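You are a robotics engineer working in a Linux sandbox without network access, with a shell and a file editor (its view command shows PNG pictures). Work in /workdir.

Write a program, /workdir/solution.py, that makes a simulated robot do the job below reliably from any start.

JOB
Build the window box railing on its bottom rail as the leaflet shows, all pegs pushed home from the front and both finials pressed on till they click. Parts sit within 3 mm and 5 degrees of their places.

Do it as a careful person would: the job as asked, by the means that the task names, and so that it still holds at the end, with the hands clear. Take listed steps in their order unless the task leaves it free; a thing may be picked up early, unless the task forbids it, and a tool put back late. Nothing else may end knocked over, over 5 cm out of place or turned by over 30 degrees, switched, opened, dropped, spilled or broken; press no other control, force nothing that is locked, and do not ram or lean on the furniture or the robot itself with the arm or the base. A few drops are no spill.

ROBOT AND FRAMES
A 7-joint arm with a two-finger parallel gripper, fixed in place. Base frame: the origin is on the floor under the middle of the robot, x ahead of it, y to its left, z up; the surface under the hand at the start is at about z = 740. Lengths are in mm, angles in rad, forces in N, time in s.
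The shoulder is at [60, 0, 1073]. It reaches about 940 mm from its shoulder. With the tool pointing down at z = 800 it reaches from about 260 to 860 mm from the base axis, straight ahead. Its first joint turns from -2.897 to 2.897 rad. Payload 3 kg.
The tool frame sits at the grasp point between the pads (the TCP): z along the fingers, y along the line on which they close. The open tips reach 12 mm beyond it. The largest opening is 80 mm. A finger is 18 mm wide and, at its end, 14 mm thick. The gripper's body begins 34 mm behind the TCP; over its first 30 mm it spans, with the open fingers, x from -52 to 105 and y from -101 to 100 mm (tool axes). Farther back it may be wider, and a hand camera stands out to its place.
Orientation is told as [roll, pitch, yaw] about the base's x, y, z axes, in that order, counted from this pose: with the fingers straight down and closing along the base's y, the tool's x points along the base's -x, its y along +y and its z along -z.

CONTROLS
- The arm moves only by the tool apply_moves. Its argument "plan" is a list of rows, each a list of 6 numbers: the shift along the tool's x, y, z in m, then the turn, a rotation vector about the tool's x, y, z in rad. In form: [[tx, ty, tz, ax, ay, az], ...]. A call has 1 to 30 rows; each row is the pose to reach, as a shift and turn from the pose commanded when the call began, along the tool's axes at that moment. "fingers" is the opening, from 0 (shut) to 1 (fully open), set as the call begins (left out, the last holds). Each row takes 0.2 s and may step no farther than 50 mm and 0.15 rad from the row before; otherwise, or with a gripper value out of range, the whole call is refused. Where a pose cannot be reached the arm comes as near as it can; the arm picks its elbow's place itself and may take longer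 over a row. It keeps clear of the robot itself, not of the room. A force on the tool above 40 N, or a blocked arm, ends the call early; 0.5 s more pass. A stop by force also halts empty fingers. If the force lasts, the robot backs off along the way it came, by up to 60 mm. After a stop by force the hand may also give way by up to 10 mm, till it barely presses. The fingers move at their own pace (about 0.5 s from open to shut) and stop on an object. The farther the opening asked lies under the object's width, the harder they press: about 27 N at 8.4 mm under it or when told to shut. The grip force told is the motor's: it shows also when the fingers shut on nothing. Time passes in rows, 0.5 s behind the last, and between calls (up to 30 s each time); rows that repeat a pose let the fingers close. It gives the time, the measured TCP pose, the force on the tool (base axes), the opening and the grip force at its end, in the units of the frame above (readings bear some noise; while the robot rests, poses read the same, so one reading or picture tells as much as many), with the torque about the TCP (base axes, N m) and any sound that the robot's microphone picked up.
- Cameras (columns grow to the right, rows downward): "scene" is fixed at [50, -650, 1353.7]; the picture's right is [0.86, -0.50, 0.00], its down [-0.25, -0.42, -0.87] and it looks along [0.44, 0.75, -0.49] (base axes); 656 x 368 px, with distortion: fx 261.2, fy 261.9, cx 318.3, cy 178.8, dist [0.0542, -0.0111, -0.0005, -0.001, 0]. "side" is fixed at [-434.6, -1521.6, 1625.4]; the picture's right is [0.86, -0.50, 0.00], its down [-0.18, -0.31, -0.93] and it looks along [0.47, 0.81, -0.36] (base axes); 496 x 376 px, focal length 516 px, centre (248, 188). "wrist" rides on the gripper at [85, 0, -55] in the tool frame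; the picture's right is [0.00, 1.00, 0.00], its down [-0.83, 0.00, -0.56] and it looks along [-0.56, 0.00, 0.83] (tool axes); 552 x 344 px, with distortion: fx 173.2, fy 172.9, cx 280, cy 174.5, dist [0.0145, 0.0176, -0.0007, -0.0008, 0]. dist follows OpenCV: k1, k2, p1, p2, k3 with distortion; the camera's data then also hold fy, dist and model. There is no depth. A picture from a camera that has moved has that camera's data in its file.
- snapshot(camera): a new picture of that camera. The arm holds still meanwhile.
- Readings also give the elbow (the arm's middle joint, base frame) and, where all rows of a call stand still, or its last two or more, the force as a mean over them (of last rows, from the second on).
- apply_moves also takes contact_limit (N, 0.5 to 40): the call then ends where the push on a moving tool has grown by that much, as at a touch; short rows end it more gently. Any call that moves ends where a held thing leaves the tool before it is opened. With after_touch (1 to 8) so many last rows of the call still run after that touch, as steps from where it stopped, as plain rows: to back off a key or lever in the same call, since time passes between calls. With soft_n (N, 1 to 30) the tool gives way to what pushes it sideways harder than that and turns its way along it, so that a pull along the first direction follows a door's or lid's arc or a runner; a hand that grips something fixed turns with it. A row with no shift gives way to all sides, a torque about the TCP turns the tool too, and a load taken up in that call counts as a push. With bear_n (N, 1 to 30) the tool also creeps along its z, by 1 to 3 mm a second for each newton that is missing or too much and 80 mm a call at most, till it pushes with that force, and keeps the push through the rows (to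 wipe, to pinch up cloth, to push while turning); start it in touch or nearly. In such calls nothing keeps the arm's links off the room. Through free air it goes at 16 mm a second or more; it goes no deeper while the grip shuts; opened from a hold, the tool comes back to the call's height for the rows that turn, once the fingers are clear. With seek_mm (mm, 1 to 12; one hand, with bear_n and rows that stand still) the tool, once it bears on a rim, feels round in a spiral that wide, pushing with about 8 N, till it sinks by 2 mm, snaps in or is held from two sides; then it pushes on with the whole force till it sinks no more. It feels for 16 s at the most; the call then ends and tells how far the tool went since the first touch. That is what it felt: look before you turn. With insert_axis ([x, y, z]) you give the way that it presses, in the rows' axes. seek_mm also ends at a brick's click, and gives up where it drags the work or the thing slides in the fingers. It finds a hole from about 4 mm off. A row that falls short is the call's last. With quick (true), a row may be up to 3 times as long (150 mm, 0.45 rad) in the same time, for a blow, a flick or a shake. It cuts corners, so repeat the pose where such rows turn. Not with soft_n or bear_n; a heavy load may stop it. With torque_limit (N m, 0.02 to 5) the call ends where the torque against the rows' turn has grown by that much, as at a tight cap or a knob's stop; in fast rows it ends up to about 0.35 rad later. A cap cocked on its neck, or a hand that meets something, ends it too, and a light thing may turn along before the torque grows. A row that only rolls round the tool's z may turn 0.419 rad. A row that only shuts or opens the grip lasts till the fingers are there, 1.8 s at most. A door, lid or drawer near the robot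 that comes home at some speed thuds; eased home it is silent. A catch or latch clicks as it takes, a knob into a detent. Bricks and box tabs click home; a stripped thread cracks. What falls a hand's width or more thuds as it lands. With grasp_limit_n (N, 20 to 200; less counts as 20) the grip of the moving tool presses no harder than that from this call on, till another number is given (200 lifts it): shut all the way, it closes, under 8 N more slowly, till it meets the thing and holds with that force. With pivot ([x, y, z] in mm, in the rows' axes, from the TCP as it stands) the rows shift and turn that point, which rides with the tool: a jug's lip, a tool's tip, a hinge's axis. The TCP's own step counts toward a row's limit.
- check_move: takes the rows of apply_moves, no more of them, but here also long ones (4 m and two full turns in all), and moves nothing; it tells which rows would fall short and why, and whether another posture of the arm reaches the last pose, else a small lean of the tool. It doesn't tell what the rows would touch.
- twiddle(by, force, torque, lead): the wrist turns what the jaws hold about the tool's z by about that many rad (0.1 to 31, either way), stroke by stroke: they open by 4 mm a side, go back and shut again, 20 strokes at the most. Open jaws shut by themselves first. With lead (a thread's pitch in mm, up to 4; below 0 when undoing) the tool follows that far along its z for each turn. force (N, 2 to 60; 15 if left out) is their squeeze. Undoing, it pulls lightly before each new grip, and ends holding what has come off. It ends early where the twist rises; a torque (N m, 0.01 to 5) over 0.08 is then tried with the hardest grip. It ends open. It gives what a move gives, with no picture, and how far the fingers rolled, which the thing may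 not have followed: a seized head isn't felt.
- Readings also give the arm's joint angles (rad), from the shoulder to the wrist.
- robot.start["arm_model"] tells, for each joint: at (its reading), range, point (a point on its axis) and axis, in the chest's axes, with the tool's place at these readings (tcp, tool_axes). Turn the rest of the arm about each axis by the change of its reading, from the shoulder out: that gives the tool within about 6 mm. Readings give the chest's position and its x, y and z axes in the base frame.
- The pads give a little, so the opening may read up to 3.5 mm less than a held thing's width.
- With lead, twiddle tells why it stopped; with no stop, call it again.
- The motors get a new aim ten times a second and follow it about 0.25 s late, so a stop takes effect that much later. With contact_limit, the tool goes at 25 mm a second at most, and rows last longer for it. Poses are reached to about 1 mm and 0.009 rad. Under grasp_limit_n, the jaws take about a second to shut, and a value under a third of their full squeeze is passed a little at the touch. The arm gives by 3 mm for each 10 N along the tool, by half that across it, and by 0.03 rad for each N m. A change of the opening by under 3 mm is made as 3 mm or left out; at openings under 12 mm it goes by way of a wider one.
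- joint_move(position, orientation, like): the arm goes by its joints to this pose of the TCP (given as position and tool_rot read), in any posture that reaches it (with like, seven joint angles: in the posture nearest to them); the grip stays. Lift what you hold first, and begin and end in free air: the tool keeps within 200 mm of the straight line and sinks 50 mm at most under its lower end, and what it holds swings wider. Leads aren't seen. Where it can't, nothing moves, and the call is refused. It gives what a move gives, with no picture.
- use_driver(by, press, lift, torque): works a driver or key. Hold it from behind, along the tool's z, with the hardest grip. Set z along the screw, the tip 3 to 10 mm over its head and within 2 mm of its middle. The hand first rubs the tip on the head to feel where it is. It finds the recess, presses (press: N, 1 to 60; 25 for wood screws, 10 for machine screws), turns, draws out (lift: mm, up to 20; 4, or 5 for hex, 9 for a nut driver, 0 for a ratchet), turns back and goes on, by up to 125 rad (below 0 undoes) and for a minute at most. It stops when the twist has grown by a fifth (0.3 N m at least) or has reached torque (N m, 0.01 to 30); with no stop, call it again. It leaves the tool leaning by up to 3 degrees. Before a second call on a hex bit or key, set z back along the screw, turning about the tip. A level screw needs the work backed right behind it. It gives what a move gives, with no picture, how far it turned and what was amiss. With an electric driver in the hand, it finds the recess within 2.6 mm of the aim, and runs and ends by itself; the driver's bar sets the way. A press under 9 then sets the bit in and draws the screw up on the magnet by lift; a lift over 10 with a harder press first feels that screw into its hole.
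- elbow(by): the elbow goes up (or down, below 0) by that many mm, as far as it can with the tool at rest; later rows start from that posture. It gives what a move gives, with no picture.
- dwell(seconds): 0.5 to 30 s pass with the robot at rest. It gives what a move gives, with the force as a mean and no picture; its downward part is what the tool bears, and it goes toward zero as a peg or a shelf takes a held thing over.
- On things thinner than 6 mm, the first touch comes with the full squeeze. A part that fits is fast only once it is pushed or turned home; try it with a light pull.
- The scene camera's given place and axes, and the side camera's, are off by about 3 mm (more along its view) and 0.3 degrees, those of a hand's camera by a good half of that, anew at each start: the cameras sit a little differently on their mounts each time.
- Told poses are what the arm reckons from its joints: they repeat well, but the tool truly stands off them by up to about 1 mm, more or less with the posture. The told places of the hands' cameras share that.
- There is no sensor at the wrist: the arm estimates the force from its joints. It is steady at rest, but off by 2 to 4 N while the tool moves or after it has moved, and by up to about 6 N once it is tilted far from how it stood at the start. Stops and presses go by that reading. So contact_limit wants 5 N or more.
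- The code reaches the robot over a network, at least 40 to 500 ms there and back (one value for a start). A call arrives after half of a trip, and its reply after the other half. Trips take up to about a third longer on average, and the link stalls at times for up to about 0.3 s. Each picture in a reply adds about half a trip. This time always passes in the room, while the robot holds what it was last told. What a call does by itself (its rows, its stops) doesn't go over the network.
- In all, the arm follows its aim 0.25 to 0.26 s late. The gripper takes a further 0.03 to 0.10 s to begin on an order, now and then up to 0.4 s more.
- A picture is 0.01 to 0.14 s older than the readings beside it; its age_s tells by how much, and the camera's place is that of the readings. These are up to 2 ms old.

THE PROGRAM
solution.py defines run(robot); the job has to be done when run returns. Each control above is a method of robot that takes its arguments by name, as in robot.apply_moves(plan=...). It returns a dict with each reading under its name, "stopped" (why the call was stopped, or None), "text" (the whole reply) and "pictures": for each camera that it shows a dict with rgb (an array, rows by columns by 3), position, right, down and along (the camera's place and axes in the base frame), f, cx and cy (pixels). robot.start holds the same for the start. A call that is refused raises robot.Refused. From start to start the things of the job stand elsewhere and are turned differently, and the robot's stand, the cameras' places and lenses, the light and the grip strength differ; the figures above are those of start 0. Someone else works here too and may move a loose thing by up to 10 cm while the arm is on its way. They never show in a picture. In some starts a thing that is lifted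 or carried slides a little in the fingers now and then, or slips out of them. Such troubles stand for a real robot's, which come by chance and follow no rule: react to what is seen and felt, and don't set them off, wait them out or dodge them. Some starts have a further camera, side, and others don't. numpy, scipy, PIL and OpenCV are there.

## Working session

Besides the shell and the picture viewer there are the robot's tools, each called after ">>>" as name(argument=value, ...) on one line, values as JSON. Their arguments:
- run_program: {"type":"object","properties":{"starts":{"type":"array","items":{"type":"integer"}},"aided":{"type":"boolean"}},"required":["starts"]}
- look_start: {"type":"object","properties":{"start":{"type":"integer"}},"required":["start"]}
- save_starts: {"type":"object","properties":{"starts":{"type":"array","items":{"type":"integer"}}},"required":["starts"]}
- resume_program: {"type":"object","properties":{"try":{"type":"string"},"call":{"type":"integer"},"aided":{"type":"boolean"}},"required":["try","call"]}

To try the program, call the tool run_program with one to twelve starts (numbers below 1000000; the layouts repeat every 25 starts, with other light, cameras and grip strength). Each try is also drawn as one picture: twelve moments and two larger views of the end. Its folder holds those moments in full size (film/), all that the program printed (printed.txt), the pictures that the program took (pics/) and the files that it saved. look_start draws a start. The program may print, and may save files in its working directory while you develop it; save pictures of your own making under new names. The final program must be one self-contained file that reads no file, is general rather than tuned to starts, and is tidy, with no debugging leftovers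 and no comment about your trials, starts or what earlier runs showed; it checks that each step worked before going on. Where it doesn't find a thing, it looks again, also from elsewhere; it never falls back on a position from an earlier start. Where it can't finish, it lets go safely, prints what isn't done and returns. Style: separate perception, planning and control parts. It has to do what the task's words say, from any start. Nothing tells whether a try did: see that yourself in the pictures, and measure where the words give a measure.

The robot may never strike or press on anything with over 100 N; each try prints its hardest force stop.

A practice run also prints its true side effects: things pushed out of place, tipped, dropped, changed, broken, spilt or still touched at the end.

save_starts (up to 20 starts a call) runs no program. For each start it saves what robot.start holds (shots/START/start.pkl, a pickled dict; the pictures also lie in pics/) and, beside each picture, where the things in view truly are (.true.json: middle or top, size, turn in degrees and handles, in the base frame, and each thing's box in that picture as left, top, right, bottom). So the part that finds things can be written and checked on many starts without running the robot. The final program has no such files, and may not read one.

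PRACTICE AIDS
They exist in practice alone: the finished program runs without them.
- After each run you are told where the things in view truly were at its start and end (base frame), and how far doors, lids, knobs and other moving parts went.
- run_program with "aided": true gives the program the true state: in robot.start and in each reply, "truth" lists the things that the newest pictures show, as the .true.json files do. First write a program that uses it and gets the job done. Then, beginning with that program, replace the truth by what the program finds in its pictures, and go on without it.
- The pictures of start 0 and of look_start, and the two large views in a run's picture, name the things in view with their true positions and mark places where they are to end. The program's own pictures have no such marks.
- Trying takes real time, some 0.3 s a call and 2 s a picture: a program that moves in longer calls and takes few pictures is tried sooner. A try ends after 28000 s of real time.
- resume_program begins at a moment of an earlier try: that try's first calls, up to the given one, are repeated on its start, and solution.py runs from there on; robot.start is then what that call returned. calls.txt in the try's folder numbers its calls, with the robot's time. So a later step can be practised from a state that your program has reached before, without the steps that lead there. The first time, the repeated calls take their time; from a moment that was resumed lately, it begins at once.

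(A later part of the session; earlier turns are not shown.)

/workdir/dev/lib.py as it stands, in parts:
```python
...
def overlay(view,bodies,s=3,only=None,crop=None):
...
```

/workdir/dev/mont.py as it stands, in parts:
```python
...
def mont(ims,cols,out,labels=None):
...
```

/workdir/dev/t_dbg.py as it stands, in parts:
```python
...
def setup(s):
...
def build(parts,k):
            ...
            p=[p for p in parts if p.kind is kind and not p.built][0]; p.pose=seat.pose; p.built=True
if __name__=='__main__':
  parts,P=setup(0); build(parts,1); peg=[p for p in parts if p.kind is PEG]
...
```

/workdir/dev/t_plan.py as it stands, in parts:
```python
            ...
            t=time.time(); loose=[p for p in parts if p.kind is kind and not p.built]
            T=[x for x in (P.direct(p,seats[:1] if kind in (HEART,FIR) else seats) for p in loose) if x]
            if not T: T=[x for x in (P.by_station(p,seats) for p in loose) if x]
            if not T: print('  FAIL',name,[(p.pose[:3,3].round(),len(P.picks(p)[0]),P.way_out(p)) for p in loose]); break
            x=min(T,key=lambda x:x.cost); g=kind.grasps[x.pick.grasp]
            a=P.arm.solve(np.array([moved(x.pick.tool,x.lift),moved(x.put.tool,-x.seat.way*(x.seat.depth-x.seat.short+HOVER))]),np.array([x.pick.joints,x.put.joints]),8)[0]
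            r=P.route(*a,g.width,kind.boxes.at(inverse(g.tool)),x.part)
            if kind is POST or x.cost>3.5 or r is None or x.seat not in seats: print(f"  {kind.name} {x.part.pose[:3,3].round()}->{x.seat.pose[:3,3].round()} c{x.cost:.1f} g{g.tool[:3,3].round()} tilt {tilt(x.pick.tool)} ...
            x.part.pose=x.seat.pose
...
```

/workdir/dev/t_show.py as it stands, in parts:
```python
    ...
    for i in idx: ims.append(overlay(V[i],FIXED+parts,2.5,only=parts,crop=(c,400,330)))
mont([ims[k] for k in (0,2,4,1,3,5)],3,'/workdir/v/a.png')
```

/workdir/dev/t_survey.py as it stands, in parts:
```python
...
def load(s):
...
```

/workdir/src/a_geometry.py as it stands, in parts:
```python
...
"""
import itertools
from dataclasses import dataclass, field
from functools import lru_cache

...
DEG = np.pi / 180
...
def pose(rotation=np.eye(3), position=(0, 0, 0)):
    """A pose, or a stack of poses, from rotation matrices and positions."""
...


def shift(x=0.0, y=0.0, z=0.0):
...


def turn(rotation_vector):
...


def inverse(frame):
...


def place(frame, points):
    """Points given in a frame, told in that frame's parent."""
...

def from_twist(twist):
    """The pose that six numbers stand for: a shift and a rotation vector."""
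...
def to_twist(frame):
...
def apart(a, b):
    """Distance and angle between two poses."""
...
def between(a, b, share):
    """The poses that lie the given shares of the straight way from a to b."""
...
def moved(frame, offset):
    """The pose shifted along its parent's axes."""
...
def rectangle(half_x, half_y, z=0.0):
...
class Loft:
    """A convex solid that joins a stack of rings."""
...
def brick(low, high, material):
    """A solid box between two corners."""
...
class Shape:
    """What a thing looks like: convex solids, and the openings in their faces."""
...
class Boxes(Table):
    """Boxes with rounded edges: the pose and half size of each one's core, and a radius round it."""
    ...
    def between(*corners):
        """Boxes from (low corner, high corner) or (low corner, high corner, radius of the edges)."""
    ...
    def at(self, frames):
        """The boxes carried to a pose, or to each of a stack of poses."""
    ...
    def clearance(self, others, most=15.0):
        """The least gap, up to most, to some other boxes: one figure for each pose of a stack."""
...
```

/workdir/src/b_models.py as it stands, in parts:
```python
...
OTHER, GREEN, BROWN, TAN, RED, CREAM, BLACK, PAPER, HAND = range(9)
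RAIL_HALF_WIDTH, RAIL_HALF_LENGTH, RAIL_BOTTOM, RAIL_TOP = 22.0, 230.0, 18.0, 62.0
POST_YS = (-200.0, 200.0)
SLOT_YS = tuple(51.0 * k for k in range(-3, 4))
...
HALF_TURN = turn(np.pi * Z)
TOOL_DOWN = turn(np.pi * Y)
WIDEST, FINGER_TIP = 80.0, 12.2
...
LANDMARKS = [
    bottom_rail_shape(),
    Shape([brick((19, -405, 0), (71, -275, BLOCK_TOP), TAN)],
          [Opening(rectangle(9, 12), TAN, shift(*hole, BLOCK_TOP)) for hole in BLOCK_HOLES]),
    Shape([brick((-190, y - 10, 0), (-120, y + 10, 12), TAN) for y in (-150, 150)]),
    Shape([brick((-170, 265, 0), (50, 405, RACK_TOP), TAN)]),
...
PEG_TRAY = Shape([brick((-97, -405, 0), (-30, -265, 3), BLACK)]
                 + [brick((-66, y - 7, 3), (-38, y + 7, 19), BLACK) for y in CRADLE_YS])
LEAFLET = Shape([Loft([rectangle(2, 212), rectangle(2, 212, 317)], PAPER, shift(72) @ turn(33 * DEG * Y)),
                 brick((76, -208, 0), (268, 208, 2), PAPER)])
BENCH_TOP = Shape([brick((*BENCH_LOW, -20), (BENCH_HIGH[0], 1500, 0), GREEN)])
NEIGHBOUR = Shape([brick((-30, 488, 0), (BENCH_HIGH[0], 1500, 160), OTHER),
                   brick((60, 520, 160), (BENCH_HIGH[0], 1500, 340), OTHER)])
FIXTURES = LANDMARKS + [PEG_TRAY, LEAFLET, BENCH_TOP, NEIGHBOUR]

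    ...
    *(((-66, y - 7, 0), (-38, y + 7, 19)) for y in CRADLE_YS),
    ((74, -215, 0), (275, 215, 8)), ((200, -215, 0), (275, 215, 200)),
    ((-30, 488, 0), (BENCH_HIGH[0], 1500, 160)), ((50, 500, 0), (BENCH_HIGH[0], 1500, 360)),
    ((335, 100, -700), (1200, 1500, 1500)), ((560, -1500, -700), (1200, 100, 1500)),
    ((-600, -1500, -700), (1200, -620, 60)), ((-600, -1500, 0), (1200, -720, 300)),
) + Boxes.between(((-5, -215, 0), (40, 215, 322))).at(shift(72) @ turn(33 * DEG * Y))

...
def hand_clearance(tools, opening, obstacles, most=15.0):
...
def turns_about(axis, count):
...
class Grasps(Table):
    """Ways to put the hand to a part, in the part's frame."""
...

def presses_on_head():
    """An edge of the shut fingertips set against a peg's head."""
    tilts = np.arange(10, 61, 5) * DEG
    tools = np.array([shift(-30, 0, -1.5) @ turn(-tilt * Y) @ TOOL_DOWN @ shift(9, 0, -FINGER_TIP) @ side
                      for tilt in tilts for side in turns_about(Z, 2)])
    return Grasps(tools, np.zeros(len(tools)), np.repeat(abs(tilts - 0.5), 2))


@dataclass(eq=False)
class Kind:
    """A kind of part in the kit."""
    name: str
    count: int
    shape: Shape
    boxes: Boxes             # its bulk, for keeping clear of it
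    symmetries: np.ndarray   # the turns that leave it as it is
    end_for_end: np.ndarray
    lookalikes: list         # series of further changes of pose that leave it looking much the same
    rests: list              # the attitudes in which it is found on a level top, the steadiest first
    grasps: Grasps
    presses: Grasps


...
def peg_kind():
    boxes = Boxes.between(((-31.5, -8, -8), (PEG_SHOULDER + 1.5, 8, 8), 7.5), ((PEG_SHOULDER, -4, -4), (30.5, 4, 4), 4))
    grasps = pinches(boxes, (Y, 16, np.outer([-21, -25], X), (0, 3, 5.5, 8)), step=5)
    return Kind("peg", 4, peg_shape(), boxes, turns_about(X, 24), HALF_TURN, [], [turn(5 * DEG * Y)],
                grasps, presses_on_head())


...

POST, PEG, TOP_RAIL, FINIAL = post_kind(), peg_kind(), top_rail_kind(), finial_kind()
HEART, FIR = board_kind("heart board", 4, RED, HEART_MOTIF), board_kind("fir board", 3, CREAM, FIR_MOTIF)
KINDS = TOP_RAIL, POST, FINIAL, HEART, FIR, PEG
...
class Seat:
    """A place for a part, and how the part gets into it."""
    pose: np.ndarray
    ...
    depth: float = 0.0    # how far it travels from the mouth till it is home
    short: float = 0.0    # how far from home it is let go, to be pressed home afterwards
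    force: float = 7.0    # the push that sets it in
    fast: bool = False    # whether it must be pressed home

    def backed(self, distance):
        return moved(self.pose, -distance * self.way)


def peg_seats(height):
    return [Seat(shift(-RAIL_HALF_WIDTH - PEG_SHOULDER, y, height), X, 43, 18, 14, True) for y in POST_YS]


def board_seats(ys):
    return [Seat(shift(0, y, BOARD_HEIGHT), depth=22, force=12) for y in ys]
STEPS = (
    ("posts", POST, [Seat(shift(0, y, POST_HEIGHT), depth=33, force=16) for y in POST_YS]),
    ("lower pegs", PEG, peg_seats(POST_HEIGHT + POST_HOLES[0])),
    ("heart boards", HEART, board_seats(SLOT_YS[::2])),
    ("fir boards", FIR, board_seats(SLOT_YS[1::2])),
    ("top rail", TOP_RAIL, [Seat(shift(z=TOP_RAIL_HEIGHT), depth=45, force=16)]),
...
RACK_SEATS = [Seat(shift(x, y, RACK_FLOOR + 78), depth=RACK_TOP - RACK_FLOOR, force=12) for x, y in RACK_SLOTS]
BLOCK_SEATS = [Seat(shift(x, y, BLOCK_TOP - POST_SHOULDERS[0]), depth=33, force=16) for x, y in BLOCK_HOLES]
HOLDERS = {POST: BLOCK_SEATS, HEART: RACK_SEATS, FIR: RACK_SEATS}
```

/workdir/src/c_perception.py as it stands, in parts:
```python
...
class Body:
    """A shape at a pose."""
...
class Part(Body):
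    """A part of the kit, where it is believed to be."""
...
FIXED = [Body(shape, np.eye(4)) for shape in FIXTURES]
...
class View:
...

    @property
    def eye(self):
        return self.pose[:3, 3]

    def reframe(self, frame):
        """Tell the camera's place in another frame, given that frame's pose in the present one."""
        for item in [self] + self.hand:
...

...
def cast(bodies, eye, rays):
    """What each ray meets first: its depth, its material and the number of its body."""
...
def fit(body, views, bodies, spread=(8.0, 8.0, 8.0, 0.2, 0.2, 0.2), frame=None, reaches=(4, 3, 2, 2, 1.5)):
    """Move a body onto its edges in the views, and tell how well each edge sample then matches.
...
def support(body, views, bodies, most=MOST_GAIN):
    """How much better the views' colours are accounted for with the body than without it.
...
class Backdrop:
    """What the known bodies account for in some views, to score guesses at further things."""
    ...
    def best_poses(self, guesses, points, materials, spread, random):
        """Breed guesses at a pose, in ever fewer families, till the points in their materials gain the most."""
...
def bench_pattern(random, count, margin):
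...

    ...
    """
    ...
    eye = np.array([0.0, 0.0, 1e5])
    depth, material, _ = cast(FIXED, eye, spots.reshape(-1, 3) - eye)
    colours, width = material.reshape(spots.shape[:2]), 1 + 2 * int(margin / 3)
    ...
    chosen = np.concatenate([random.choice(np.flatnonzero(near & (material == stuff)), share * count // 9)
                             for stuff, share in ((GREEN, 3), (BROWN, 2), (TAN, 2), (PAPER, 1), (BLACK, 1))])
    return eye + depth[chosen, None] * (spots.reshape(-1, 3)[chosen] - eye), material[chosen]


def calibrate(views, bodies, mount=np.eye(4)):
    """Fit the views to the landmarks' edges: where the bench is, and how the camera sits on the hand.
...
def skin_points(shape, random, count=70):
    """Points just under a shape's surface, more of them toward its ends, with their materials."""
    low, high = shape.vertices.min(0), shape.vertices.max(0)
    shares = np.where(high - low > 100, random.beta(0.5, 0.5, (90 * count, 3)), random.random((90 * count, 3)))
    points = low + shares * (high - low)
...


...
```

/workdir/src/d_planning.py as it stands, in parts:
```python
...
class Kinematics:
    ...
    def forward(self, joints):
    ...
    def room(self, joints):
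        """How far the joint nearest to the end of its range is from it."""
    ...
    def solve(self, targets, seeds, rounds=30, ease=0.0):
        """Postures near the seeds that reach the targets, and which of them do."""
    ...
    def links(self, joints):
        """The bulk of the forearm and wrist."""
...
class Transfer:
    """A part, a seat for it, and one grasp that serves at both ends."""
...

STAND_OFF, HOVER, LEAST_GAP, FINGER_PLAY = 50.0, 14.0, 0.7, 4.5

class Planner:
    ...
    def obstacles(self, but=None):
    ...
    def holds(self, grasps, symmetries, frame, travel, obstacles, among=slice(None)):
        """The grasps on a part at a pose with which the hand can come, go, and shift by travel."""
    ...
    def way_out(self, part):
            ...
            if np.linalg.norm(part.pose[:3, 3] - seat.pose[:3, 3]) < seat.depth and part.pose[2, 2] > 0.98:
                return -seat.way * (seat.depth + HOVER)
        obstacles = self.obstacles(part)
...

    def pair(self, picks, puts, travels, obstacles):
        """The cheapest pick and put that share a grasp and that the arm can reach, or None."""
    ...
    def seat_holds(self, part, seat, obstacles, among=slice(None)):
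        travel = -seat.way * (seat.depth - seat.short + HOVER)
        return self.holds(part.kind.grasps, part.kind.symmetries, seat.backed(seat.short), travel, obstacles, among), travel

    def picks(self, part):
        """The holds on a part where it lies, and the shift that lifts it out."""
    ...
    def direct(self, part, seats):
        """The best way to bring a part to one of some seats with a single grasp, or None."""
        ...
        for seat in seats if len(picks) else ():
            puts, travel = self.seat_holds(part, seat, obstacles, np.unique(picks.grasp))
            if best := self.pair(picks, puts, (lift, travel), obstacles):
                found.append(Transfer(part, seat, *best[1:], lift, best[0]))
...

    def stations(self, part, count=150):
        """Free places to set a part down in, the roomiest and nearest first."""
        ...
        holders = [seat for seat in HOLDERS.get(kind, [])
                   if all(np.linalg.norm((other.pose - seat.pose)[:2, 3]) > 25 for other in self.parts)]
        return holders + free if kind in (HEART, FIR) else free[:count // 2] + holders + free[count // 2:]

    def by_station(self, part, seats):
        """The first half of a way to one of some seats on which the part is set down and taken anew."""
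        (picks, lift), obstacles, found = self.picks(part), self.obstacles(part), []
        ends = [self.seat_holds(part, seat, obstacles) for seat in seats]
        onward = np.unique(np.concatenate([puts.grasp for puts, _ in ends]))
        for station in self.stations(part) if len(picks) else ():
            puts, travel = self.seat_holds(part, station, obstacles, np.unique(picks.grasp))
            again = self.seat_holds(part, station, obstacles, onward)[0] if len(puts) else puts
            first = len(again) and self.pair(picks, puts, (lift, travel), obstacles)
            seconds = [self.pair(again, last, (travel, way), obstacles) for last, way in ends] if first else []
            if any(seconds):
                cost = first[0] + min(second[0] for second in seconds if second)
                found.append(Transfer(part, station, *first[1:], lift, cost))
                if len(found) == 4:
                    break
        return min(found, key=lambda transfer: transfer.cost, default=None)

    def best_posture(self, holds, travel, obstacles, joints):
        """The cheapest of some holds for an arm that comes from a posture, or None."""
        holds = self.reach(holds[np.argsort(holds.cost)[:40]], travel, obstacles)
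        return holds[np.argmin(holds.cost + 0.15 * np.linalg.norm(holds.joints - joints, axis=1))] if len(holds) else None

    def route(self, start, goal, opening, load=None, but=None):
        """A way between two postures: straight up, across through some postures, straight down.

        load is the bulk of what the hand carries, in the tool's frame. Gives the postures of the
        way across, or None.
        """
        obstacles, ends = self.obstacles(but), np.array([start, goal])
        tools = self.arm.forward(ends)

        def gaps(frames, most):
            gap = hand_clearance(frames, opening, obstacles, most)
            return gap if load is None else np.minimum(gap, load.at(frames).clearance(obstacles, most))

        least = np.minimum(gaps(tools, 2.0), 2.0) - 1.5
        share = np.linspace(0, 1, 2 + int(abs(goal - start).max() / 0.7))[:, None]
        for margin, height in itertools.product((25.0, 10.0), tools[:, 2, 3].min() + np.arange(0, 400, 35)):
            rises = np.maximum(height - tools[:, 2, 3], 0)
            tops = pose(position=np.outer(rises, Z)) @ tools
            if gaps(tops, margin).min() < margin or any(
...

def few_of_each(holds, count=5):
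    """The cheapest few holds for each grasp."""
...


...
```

```bash
cd /workdir; python - <<'E'
s=open('src/b_models.py').read()
i=s.index('def presses_on_head'); j=s.index('@dataclass(eq=False)\nclass Kind')
s=s[:i]+'''def presses_on_head():
    """The foremost edge or corner of the shut fingertips set against a peg's head."""
    tilts = np.arange(10, 51, 10) * DEG
    tools = (turn(np.outer(-tilts, Y))[:, None] @ turns_about(Z, 16) @ TOOL_DOWN).reshape(-1, 4, 4)
    corners = rectangle(9, 14, FINGER_TIP) @ tools[:, :3, :3].transpose(0, 2, 1)
    foremost = corners[..., :1] > corners[..., :1].max(1, keepdims=True) - 0.5
    tools[:, :3, 3] = (-30, 0, -1.5) - (corners * foremost).sum(1) / foremost.sum(1)
    return Grasps(tools, np.zeros(len(tools)), np.repeat(abs(tilts - 0.5), 16) + 1.2 * abs(tools[:, 0, 1]))


'''+s[j:]
s=s.replace("turns_about(X, 24), HALF_TURN","turns_about(X, 36), HALF_TURN")
s=s.replace("    short: float = 0.0 ","    hover: float = 14.0   # how far before the mouth it is lined up\n    short: float = 0.0 ")
s=s.replace("X, 43, 18, 14, True)","X, 43, 6, 22, 14, True)")
s=s.replace('''    def backed(self, distance):''','''    @property
    def travel(self):
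        """The shift from where the part is let go back to where it is lined up."""
        return -self.way * (self.depth + self.hover - self.short)

    def backed(self, distance):''')
s=s.replace("HOLDERS = {POST: BLOCK_SEATS, HEART: RACK_SEATS, FIR: RACK_SEATS}","HOLDERS = {POST: BLOCK_SEATS, HEART: RACK_SEATS, FIR: RACK_SEATS, TOP_RAIL: [Seat(shift(-164, 0, 27))]}")
open('src/b_models.py','w').write(s)
p=open('src/d_planning.py').read()
p=p.replace("STAND_OFF, HOVER, LEAST_GAP, FINGER_PLAY = 50.0, 14.0, 0.7, 4.5","STAND_OFF, LEAST_GAP, FINGER_PLAY = 50.0, 0.7, 4.5").replace("return -seat.way * (seat.depth + HOVER)","return -seat.way * (seat.depth + seat.hover)")
p=p.replace('''        travel = -seat.way * (seat.depth - seat.short + HOVER)
        return self.holds(part.kind.grasps, part.kind.symmetries, seat.backed(seat.short), travel, obstacles, among), travel
''','''        return self.holds(part.kind.grasps, part.kind.symmetries, seat.backed(seat.short), seat.travel, obstacles, among)
''')
p=p.replace("puts, travel = self.seat_holds(part, seat,","puts = self.seat_holds(part, seat,").replace("self.pair(picks, puts, (lift, travel), obstacles):","self.pair(picks, puts, (lift, seat.travel), obstacles):")
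i=p.index('    def by_station'); j=p.index('    def best_posture')
p=p[:i]+'''    def by_station(self, part, seats):
        """The first half of a way to one of some seats on which the part is set down and taken anew."""
        (picks, lift), obstacles, found = self.picks(part), self.obstacles(part), []
        ends = [self.seat_holds(part, seat, obstacles) for seat in seats]
        onward = np.unique(np.concatenate([puts.grasp for puts in ends]))
        for station in self.stations(part) if len(picks) and len(onward) else ():
            puts = self.seat_holds(part, station, obstacles, np.unique(picks.grasp))
            again = self.seat_holds(part, station, obstacles, onward) if len(puts) else puts
            first = len(again) and self.pair(picks, puts, (lift, station.travel), obstacles)
            seconds = [self.pair(again, last, (station.travel, seat.travel), obstacles)
                       for seat, last in zip(seats, ends) if first]
            if any(seconds):
                cost = first[0] + min(second[0] for second in seconds if second)
                found.append(Transfer(part, station, *first[1:], lift, cost))
                if len(found) == 4:
                    break
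        return min(found, key=lambda transfer: transfer.cost, default=None)

    @contextmanager
    def imagining(self, part, frame):
        """Plan for a while as if a part had another pose."""
        real, part.pose = part.pose, frame
        try:
            yield
        finally:
            part.pose = real

    def clearing(self, part, seats):
        """A way to set aside another loose part that keeps this one from its seats, or None."""
        spots = np.array([frame[:3, 3] for frame in [part.pose] + [seat.pose for seat in seats]])
        for other in self.parts:
            nearness = np.linalg.norm(place(other.pose, other.shape.bounds.points)[:, None] - spots, axis=2).min()
            if other is part or other.built or nearness > 170:
                continue
            with self.imagining(other, shift(z=-2000)):
                if not self.direct(part, seats):
                    continue
            for station in self.stations(other, 40):
                with self.imagining(other, station.pose):
                    clear = self.direct(part, seats)
                if clear and (transfer := self.direct(other, [station])):
                    return transfer
        return None

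    def next_transfer(self, kind, seats):
        """What to move next so that a part of a kind gets to one of some seats, or None."""
        loose = [part for part in self.parts if part.kind is kind and not part.built]
        for way in (self.direct, self.by_station, self.clearing):
            if found := list(filter(None, (way(part, seats) for part in loose))):
                return min(found, key=lambda transfer: transfer.cost)
        return None

'''+p[j:]
p=p.replace("for other in self.parts)]","for other in self.parts if other is not part)\n                   and apart(seat.pose, part.pose)[0] > 6]")
open('src/d_planning.py','w').write(p)
a=open('src/a_geometry.py').read().replace("import itertools\n","import itertools\nfrom contextlib import contextmanager\n"); open('src/a_geometry.py','w').write(a)
t=open('dev/t_plan.py').read().replace("-x.seat.way*(x.seat.depth-x.seat.short+HOVER)","x.seat.travel")
i=t.index("            T=[x for"); j=t.index("            if not T: print")
t=t[:i]+"            T=[x for x in [P.next_transfer(kind,seats[:1] if kind in (HEART,FIR) else seats)] if x]\n"+t[j:]
t=t.replace("g=kind.grasps[","g=x.part.kind.grasps[").replace("g.width,kind.boxes","g.width,x.part.kind.boxes").replace("{kind.name} {x.part","{x.part.kind.name} {x.part")
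open('dev/t_plan.py','w').write(t)
E
cd dev; cat > t_dbg2.py <<'E'
from t_dbg import *
parts,P=setup(9); build(parts,2); b=[p for p in parts if p.kind is HEART and abs(p.pose[0,3]+90)<3][0]; x=P.direct(b,STEPS[2][2][1:2]); ob=P.obstacles(b); load=HEART.boxes.at(inverse(HEART.grasps.tool[x.pick.grasp]))
for q,T in ((x.pick.joints,x.pick.tool),(x.put.joints,x.put.tool)):
  for h in (36,100,150,200,250):
    j,ok=P.arm.solve(moved(T,h*Z)[None],q,12); print(h,ok,j.round(1),P.arm.links(j).clearance(ob))
E
python t_dbg2.py | sed 's/np.float64//g'
```

```text
36 [ True] [[ 1.6  0.9 -0.   1.1 -0.   1.1 -0.8]] [15.]
100 [ True] [[ 1.6  0.8 -0.   1.1 -0.   1.3 -0.8]] [15.]
150 [ True] [[ 1.6  0.8 -0.   1.  -0.   1.4 -0.8]] [15.]
200 [ True] [[ 1.6  0.8 -0.   0.8 -0.   1.5 -0.8]] [15.]
250 [False] [[ 1.6  0.8 -0.   0.7  0.   1.6 -0.8]] [15.]
36 [ True] [[ 1.1  0.4 -0.1  1.8  0.1  0.9 -1.4]] [15.]
100 [ True] [[ 1.1  0.3 -0.1  1.8  0.   1.1 -1.4]] [15.]
150 [ True] [[ 1.1  0.3 -0.2  1.7  0.   1.2 -1.4]] [15.]
200 [ True] [[ 1.1  0.2 -0.2  1.6  0.   1.3 -1.4]] [15.]
250 [ True] [[ 1.1  0.2 -0.2  1.5  0.   1.4 -1.4]] [15.]
```

```bash
cd /workdir/dev; cat >> t_dbg2.py <<'E'
a=P.arm.solve(np.array([moved(x.pick.tool,x.lift),moved(x.put.tool,x.seat.travel)]),np.array([x.pick.joints,x.put.joints]),8)[0]
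print(P.route(*a,10,load,b)); T=P.arm.forward(a)
for H in (290,326,360):
    t=T.copy(); t[:,2,3]=H; j,ok=P.arm.solve(t,a,12); path=np.linspace(*j,8); F=P.arm.forward(path); print(H,ok,F[:,:3,3].round().tolist(),hand_clearance(F,10,ob,25),load.at(F).clearance(ob,25),P.arm.links(path).clearance(ob))
E
python t_dbg2.py | tail -4
```

```text
None
290 [ True  True] [[-90.0, 370.0, 290.0], [-57.0, 316.0, 293.0], [-30.0, 259.0, 295.0], [-9.0, 198.0, 296.0], [5.0, 136.0, 296.0], [11.0, 73.0, 295.0], [9.0, 10.0, 293.0], [-0.0, -51.0, 290.0]] [25 25 25 25 25 25 25 25] [ 23  15  -3 -14  25  25  25  25] [15. 15. 15. 15. 15. 15. 15. 15.]
326 [ True  True] [[-90.0, 370.0, 326.0], [-56.0, 317.0, 330.0], [-29.0, 260.0, 332.0], [-8.0, 200.0, 333.0], [6.0, 137.0, 334.0], [12.0, 74.0, 333.0], [10.0, 11.0, 330.0], [-0.0, -51.0, 326.0]] [25 25 25 25 25 25 25 25] [25 25 19 -6 25 25 25 25] [15. 15. 15. 15. 15. 15. 15. 15.]
360 [ True  True] [[-90.0, 370.0, 360.0], [-55.0, 319.0, 365.0], [-27.0, 264.0, 368.0], [-5.0, 204.0, 370.0], [9.0, 141.0, 371.0], [15.0, 76.0, 369.0], [12.0, 12.0, 366.0], [0.0, -51.0, 360.0]] [25 25 25 25 25 25 25 25] [25 25 25 -3 25 25 25 25] [15. 15. 15. 15. 15. 15. 15. 15.]
```

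```bash
cd /workdir; python - <<'E'
p=open('src/d_planning.py').read()
i=p.index("        least = np.minimum(gaps(tools"); j=p.index("def few_of_each")
p=p[:i]+'''        def ladder(tool, joints):
            """The postures straight above one, as far up as the way is free."""
            frames = pose(position=np.outer(np.arange(0, 400, 8.0), Z)) @ tool
            postures, solved = self.arm.solve(frames, joints, 14)
            gap = gaps(frames, 2.0)
            free = np.cumprod(solved & (self.arm.room(postures) > 0.05) & (gap > gap[0] - 1.5))
            return postures[:max(1, free.sum()):4]

        ladders = [ladder(tool, joints) for tool, joints in zip(tools, ends)]
        bulges = np.array([(0, 0, 0), (-100, 0, 0), (0, 0, 90), (-90, 0, 130)])
        for margin, height in itertools.product((25.0, 10.0), tools[:, 2, 3].min() + np.arange(0, 400, 32)):
            rungs = np.ceil((height - tools[:, 2, 3]) / 32).clip(0, [len(rungs) - 1 for rungs in ladders])
            raised = np.array([postures[int(rung)] for postures, rung in zip(ladders, rungs)])
            tops = self.arm.forward(raised)
            for bulge in bulges if gaps(tops, margin).min() >= margin else ():
                share = np.linspace(0, 1, max(2 + 2 * bulge.any(), 2 + int(np.ptp(raised, axis=0).max() / 0.7)))[:, None]
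                postures = raised[0] + share * (raised[1] - raised[0])
                frames = self.arm.forward(postures)
                frames[:, :3, 3] = tops[0, :3, 3] + share * np.diff(tops[:, :3, 3], axis=0) + np.sin(np.pi * share) * bulge
                bent, solved = self.arm.solve(frames, postures, 10)
                postures = np.where((solved & (self.arm.room(bent) > 0.05))[:, None], bent, postures)
                path = np.concatenate([np.linspace(a, b, 20) for a, b in zip(postures, postures[1:])])
                if gaps(self.arm.forward(path), margin).min() >= margin and self.arm.links(path).clearance(obstacles).min() > 8:
                    return postures
        return None


'''+p[j:]
open('src/d_planning.py','w').write(p)
E
cd dev; export OMP_NUM_THREADS=1 OPENBLAS_NUM_THREADS=1; (python t_plan.py 0 1 2 3 4 5 > ../v/o1 2>&1 & python t_plan.py 6 7 8 9 10 11 > ../v/o2 2>&1; wait; cat ../v/o1 ../v/o2 | sed 's/  */ /g; s/\.\([] ]\)/\1/g; s/ h\[.*\]//; s/q\[[^]]*\]//')
```

```text
{'top rail': 42, 'post': 768, 'finial': 204, 'heart board': 278, 'fir board': 278, 'peg': 466}
== 0
 post [ 197 -422 17]->[ 0 -200 130] c1.4 g[ 0 0 36] tilt 10,80  0.8s
 post [-124 -258 19]->[ 0 200 130] c2.6 g[ 5 0 75] tilt 13,80  hNone 0.5s
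 19
== 1
 post [-115 -95 52]->[ 0 -200 130] c1.1 g[ 0 0 28] tilt 4,59  1.4s
 post [ 176 -318 17]->[ 0 200 130] c2.0 g[ 7 0 46] tilt 20,70  0.3s
 20
== 2
 post [ -87 -290 33]->[ 0 -200 130] c1.6 g[ 0 0 28] tilt 6,99  0.4s
 post [ -86 -172 17]->[-249 183 17] c5.4 g[14 0 2] tilt 10,9  0.9s
 post [-249 183 17]->[ 0 200 130] c2.0 g[ 7 0 46] tilt 19,70  0.2s
 FAIL upper pegs [(array([ 51., -200., 8]), 0, array([ 0., 0., 40]))]
 22
== 3
 post [ -65 -119 101]->[ 0 -200 130] c0.7 g[ 0 0 74] tilt 0,0  0.5s
 FAIL posts [(array([ 213., -246., 15]), 33, array([ 0., 0., 40]))]
 finial [ -61 -183 24]->[-216 -361 24] c0.9 g[0 0 7] tilt 25,24  27.9s
 49
== 4
 post [ 134 -363 17]->[ 0 -200 130] c2.8 g[ 0 0 -16] tilt 0,89  0.9s
 FAIL posts [(array([ 49., -253., 17]), 0, array([ 0., 0., 40]))]
 22
== 5
 post [ 189 -355 17]->[ 0 -200 130] c2.7 g[ 7 0 13] tilt 11,99  0.7s
 post [-95 -76 17]->[-244 -26 17] c4.2 g[14 0 0] tilt 0,0  1.2s
 post [-244 -26 17]->[ 0 200 130] c2.3 g[ 7 0 46] tilt 19,70  0.2s
 21
{'top rail': 42, 'post': 768, 'finial': 204, 'heart board': 278, 'fir board': 278, 'peg': 466}
== 6
 post [-233 -360 17]->[ 0 -200 130] c3.1 g[ 0 0 -16] tilt 1,89  1.1s
 post [-74 -44 17]->[-255 101 17] c3.8 g[-14 0 14] tilt 1,0  1.2s
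 post [-255 101 17]->[ 0 200 130] c2.1 g[ 7 0 46] tilt 19,70  0.2s
 21
== 7
 post [ -6 -249 20]->[ 0 -200 130] c2.5 g[ 0 -5 75] tilt 9,80  0.3s
 FAIL posts [(array([ 102., -351., 17]), 0, array([ 0., 0., 40]))]
 20
== 8
 post [ 118 -283 17]->[ 0 -200 130] c1.8 g[ 4 0 76] tilt 30,59  0.7s
 FAIL posts [(array([ -89., -150., 17]), 0, array([ 0., 0., 40]))]
 FAIL lower pegs [(array([ -63., -281., 21]), 116, array([ 0., 0., 40])), (array([ -63., -317., 21]), 341, array([ 0., 0., 40])), (array([ -84., -426., 7]), 86, array([ 0., 0., 40]))]
 finial [ -47 -209 25]->[ 0 -200 240] c1.6 g[0 0 7] tilt 31,30  hNone 0.5s
 191
== 9
 post [-235 -327 17]->[ 0 -200 130] c1.7 g[ 4 0 41] tilt 49,39  0.5s
 post [ -80 -130 17]->[ 0 200 130] c2.5 g[ 0 -14 36] tilt 2,89  0.2s
 finial [-148 -303 16]->[-214 -260 24] c1.9 g[ 5 0 10] tilt 20,59  4.5s
 20
== 10
 post [ 50 -40 100]->[ 0 200 130] c0.7 g[ 0 0 74] tilt 0,0  0.7s
 post [ -45 -188 101]->[ 0 -200 130] c0.8 g[ 0 0 74] tilt 9,9  0.3s
 peg [ -63 -353 21]->[-10 200 45] c2.2 g[-22 0 -5] tilt 23,33  hNone 3.3s
 heart board [ 30 300 83]->[ 0 153 118] c1.1 g[ 0 0 66] tilt 20,19  hNone 0.3s
 peg [ -63 -281 21]->[-10 200 200] c1.1 g[-20 0 3] tilt 10,9  hNone 1.3s
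 18
== 11
 post [ -84 -140 17]->[ 0 -200 130] c4.1 g[14 0 34] tilt 10,99  0.2s
 FAIL posts [(array([ -92., -258., 29]), 0, array([ 0., 0., 40]))]
 FAIL upper pegs [(array([ -63., -282., 20]), 0, None)]
 64
```

```bash
cd /workdir/dev; cat > top.py <<'E'
from t_dbg import *
def top(parts,extra=(),sc=0.8,y0=-480,y1=60):
    W,H=int((y1-y0)*sc),int(640*sc); im=np.full((H,W,3),255,np.uint8)
    def px(p): return np.int32(np.c_[(y1-p[:,1])*sc,(320-p[:,0])*sc])
    items=[(FIXED_BOXES[:16],(150,150,150))]+[(p.kind.boxes.at(p.pose),(0,80,200) if p.kind is not FINIAL else (0,0,255)) for p in parts]+list(extra)
    for B,c in items:
        for T,h,r in zip(B.poses,B.halves,B.radii):
            v=place(T,np.array(list(itertools.product((-1,1),repeat=3)))*(h+r*.85)); cv2.polylines(im,[cv2.convexHull(px(v))],True,c,1)
    return im
if __name__=='__main__':
    ims=[]
    for s in map(int,sys.argv[1:]):
        parts,P=setup(s); im=top(parts,sc=.6); cv2.putText(im,str(s),(5,20),0,.7,(0,0,0),2); ims.append(im)
        print(s,[(p.pose[:3,3].round().tolist(),p.pose[:3,2].round(2).tolist(),round(p.pose[2,0],2)) for p in parts if p.kind is POST])
    mont(ims,min(len(ims),4),'/workdir/v/a.png')
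E
python top.py 2 3 4 7 8 11 | sed 's/np.float64//g'
```

```text
2 [([-86.0, -172.0, 17.0], [-0.13, 0.99, -0.0], (1.0)), ([-87.0, -290.0, 33.0], [-0.95, 0.14, -0.28], (0.04))]
3 [([-65.0, -119.0, 101.0], [-0.0, -0.0, 1.0], (0.0)), ([213.0, -246.0, 15.0], [-0.48, 0.87, -0.01], (1.0))]
4 [([49.0, -253.0, 17.0], [-1.0, -0.09, 0.0], (1.0)), ([134.0, -363.0, 17.0], [0.74, 0.68, 0.0], (1.0))]
7 [([-6.0, -249.0, 20.0], [-1.0, 0.06, 0.03], (-0.06)), ([102.0, -351.0, 17.0], [0.02, 1.0, -0.0], (1.0))]
8 [([-89.0, -150.0, 17.0], [0.13, -0.99, -0.0], (0.01)), ([118.0, -283.0, 17.0], [0.44, -0.9, -0.0], (1.0))]
11 [([-84.0, -140.0, 17.0], [-0.12, 0.99, -0.0], (1.0)), ([-92.0, -258.0, 29.0], [-1.0, -0.03, -0.04], (-0.64))]
```

View /workdir/v/a.png

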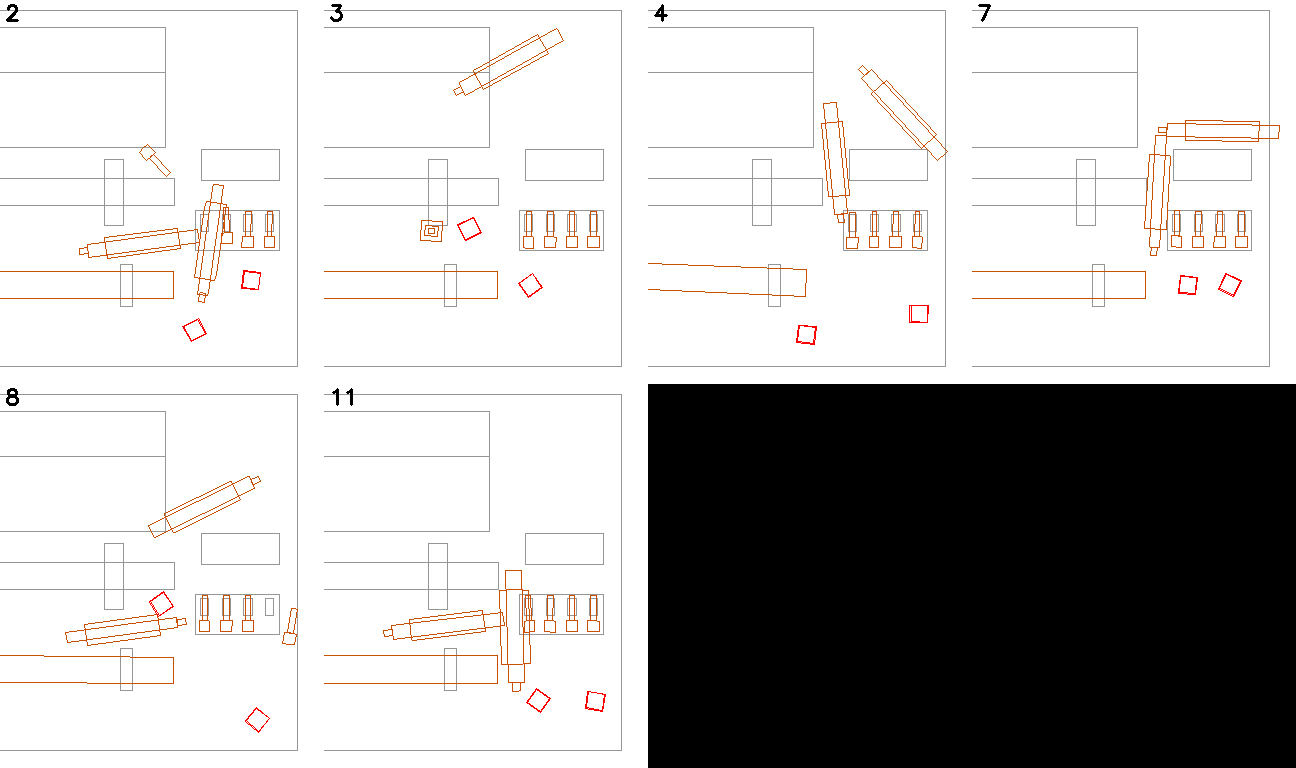

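```bash
cd /workdir/dev; cat > t_show.py <<'E'
from t_survey import *
ims=[]
for s,c,idx in ((3,(170,-210,40),(5,6)),(8,(150,-210,40),(5,6)),(8,(150,210,40),(0,3))):
    G,ps=pickle.load(open(f'lay{s}.pkl','rb')); L,V=load(s); K={k.name:k for k in KINDS}; parts=[Part(K[n].shape,p,K[n]) for n,p in ps]
    for v in V: v.reframe(G)
    calibrate(V,FIXED+parts)
    for i in idx: V[i].rgb=np.clip(V[i].rgb**.8*3.2,0,255); ims.append(overlay(V[i],FIXED+parts,2.2,only=[FIXED[5]],crop=(c,400,330)))
mont([ims[k] for k in (0,2,4,1,3,5)],3,'/workdir/v/a.png')
E
python t_show.py
```

```text
(no output)
```

View /workdir/v/a.png

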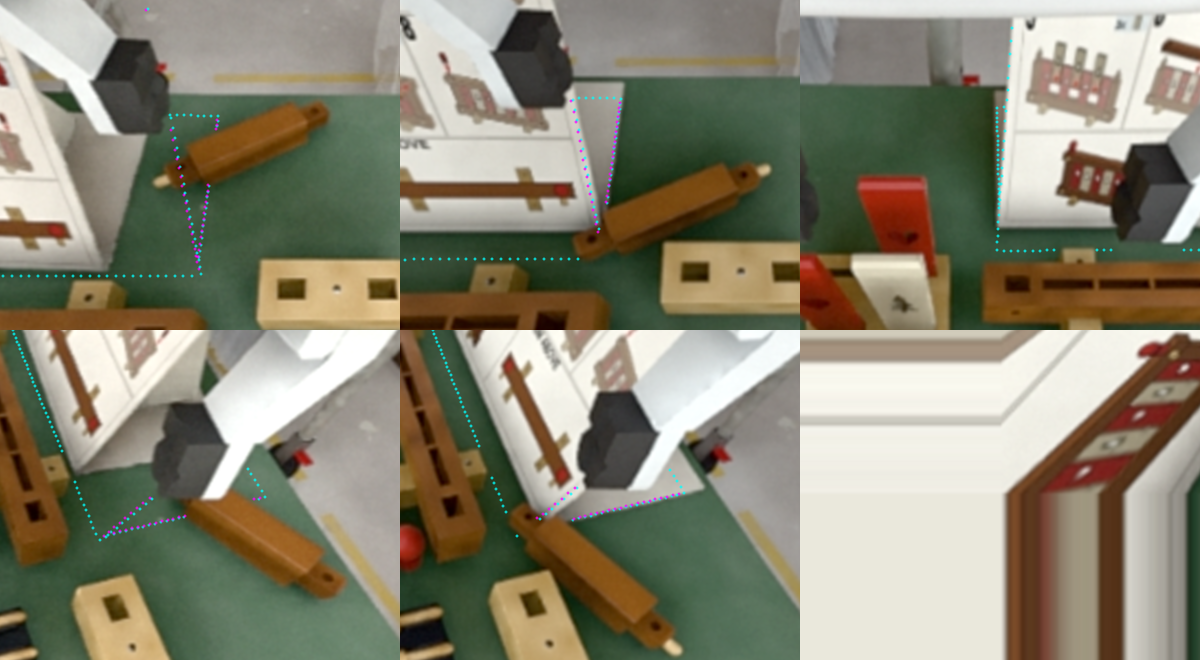

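```bash
cd /workdir; python - <<'E'
s=open('src/b_models.py').read()
i=s.index('LEAFLET = Shape('); j=s.index('BENCH_TOP =')
s=s[:i]+s[j:]
s=s.replace("FIXTURES = LANDMARKS + [PEG_TRAY, LEAFLET, BENCH_TOP, NEIGHBOUR]","FIXTURES = LANDMARKS + [PEG_TRAY, BENCH_TOP, NEIGHBOUR]")
s=s.replace("    ((74, -215, 0), (275, 215, 8)), ((200, -215, 0), (275, 215, 200)),\n","").replace(") + Boxes.between(((-5, -215, 0), (40, 215, 322))).at(shift(72) @ turn(33 * DEG * Y))",")")
s=s.replace('''    grasps: Grasps
    presses: Grasps
''','''    grasps: Grasps = None
    presses: Grasps = None
''')
s=s.replace('''POST, PEG, TOP_RAIL, FINIAL = ''','''def leaflet_kind():
    """The leaflet on its stand: not a part of the kit, but it stands loose on the bench."""
    sheet = shift(-100) @ turn(33 * DEG * Y)
    shape = Shape([Loft([rectangle(2, 212), rectangle(2, 212, 317)], PAPER, sheet), brick((-96, -208, 0), (96, 208, 2), PAPER)])
    boxes = Boxes.between(((-6, -215, 0), (12, 215, 322))).at(sheet) + Boxes.between(
        ((-98, -211, 0), (100, 211, 3)), ((20, -211, 0), (100, 211, 170)))
    return Kind("leaflet", 1, shape, boxes, np.eye(4)[None], np.eye(4), [], [np.eye(4)])


LEAFLET, LEAFLET_PLACE = leaflet_kind(), shift(180)
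POST, PEG, TOP_RAIL, FINIAL = ''')
s=s.replace("for y in POST_YS]\n\n\ndef board_seats","for y in POST_YS]\n\n\ndef board_seats").replace("POST_YS = (-200.0, 200.0)","POST_YS = (200.0, -200.0)")
open('src/b_models.py','w').write(s)
c=open('src/c_perception.py').read()
c=c.replace("depth, material, _ = cast(FIXED, eye, spots.reshape(-1, 3) - eye)","depth, material, _ = cast(FIXED + [Body(LEAFLET.shape, LEAFLET_PLACE)] * (margin > 50), eye, spots.reshape(-1, 3) - eye)")
c=c.replace('''for stuff, share in ((GREEN, 3), (BROWN, 2), (TAN, 2), (PAPER, 1), (BLACK, 1))])''','''for stuff, share in ((GREEN, 3), (BROWN, 2), (TAN, 2), (PAPER, 1), (BLACK, 1))
                             if stuff in material])''')
c+='''def find_leaflet(backdrop, bodies, random):
    """The leaflet, which stands somewhere behind the rail."""
    level = np.array([1.0, 1.0, 0.0, 0.0, 0.0, 0.003])
    guesses = LEAFLET_PLACE @ from_twist(random.normal(size=(1000, 6)) * 60 * level)
    found, _ = backdrop.best_poses(guesses, *skin_points(LEAFLET.shape, random, 200), 60 * level, random)
    leaflet = Part(LEAFLET.shape, found[0], LEAFLET)
    fit(leaflet, backdrop.views, bodies, 20 * level + 1e-4, reaches=(7, 5, 4, 3, 2, 2))
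    return leaflet


'''
c=c.replace('''random.random((90 * count, 3)))''','''random.random((90 * count, 3)))''')
open('src/c_perception.py','w').write(c)
E
cd dev; cat > t_leaf.py <<'E'
from t_survey import *
ims=[]
for s in range(12):
    G,ps=pickle.load(open(f'lay{s}.pkl','rb')); L,V=load(s); K={k.name:k for k in KINDS}; parts=[Part(K[n].shape,p,K[n]) for n,p in ps if n in K]
    for v in V: v.reframe(G)
    calibrate(V,FIXED+parts); lf=find_leaflet(Backdrop(V,FIXED),FIXED,np.random.default_rng(0)); su,ar=support(lf,V,FIXED+parts)
    print(s,lf.pose[:2,3].round(),round(np.degrees(to_twist(lf.pose)[5]),1),round(su/ar,2),fit(lf,V,FIXED+parts,[1e-3]*6,reaches=(2,)).mean().round(2))
    pickle.dump((G,[p for p in ps if p[0] in K]+[('leaflet',lf.pose)]),open(f'lay{s}.pkl','wb'))
    if s in (3,8,5,10): ims.append(overlay(V[5],FIXED+parts+[lf],1,only=[lf]))
mont(ims,2,'/workdir/v/a.png')
E
python t_leaf.py; sed -i 's/K={k.name:k for k in KINDS}/K={k.name:k for k in KINDS+(LEAFLET,)}/' t_plan.py t_dbg.py
```

```text
0 [201.  -3.] -0.1 1.59 0.75
1 [191.  16.] 1.8 1.73 0.79
2 [201.  -3.] -0.0 2.02 0.76
3 [185.  82.] -2.4 2.06 0.72
4 [184.   5.] 3.2 1.81 0.73
5 [182.  -4.] 2.4 1.72 0.74
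6 [181.   1.] -1.8 2.06 0.78
7 [201.  -2.] -0.0 1.9 0.78
8 [201.  -2.] -0.0 1.69 0.76
9 [180.  10.] 1.1 2.13 0.76
10 [201.  -2.] -0.0 1.98 0.74
11 [181. -26.] -2.8 1.8 0.75
```

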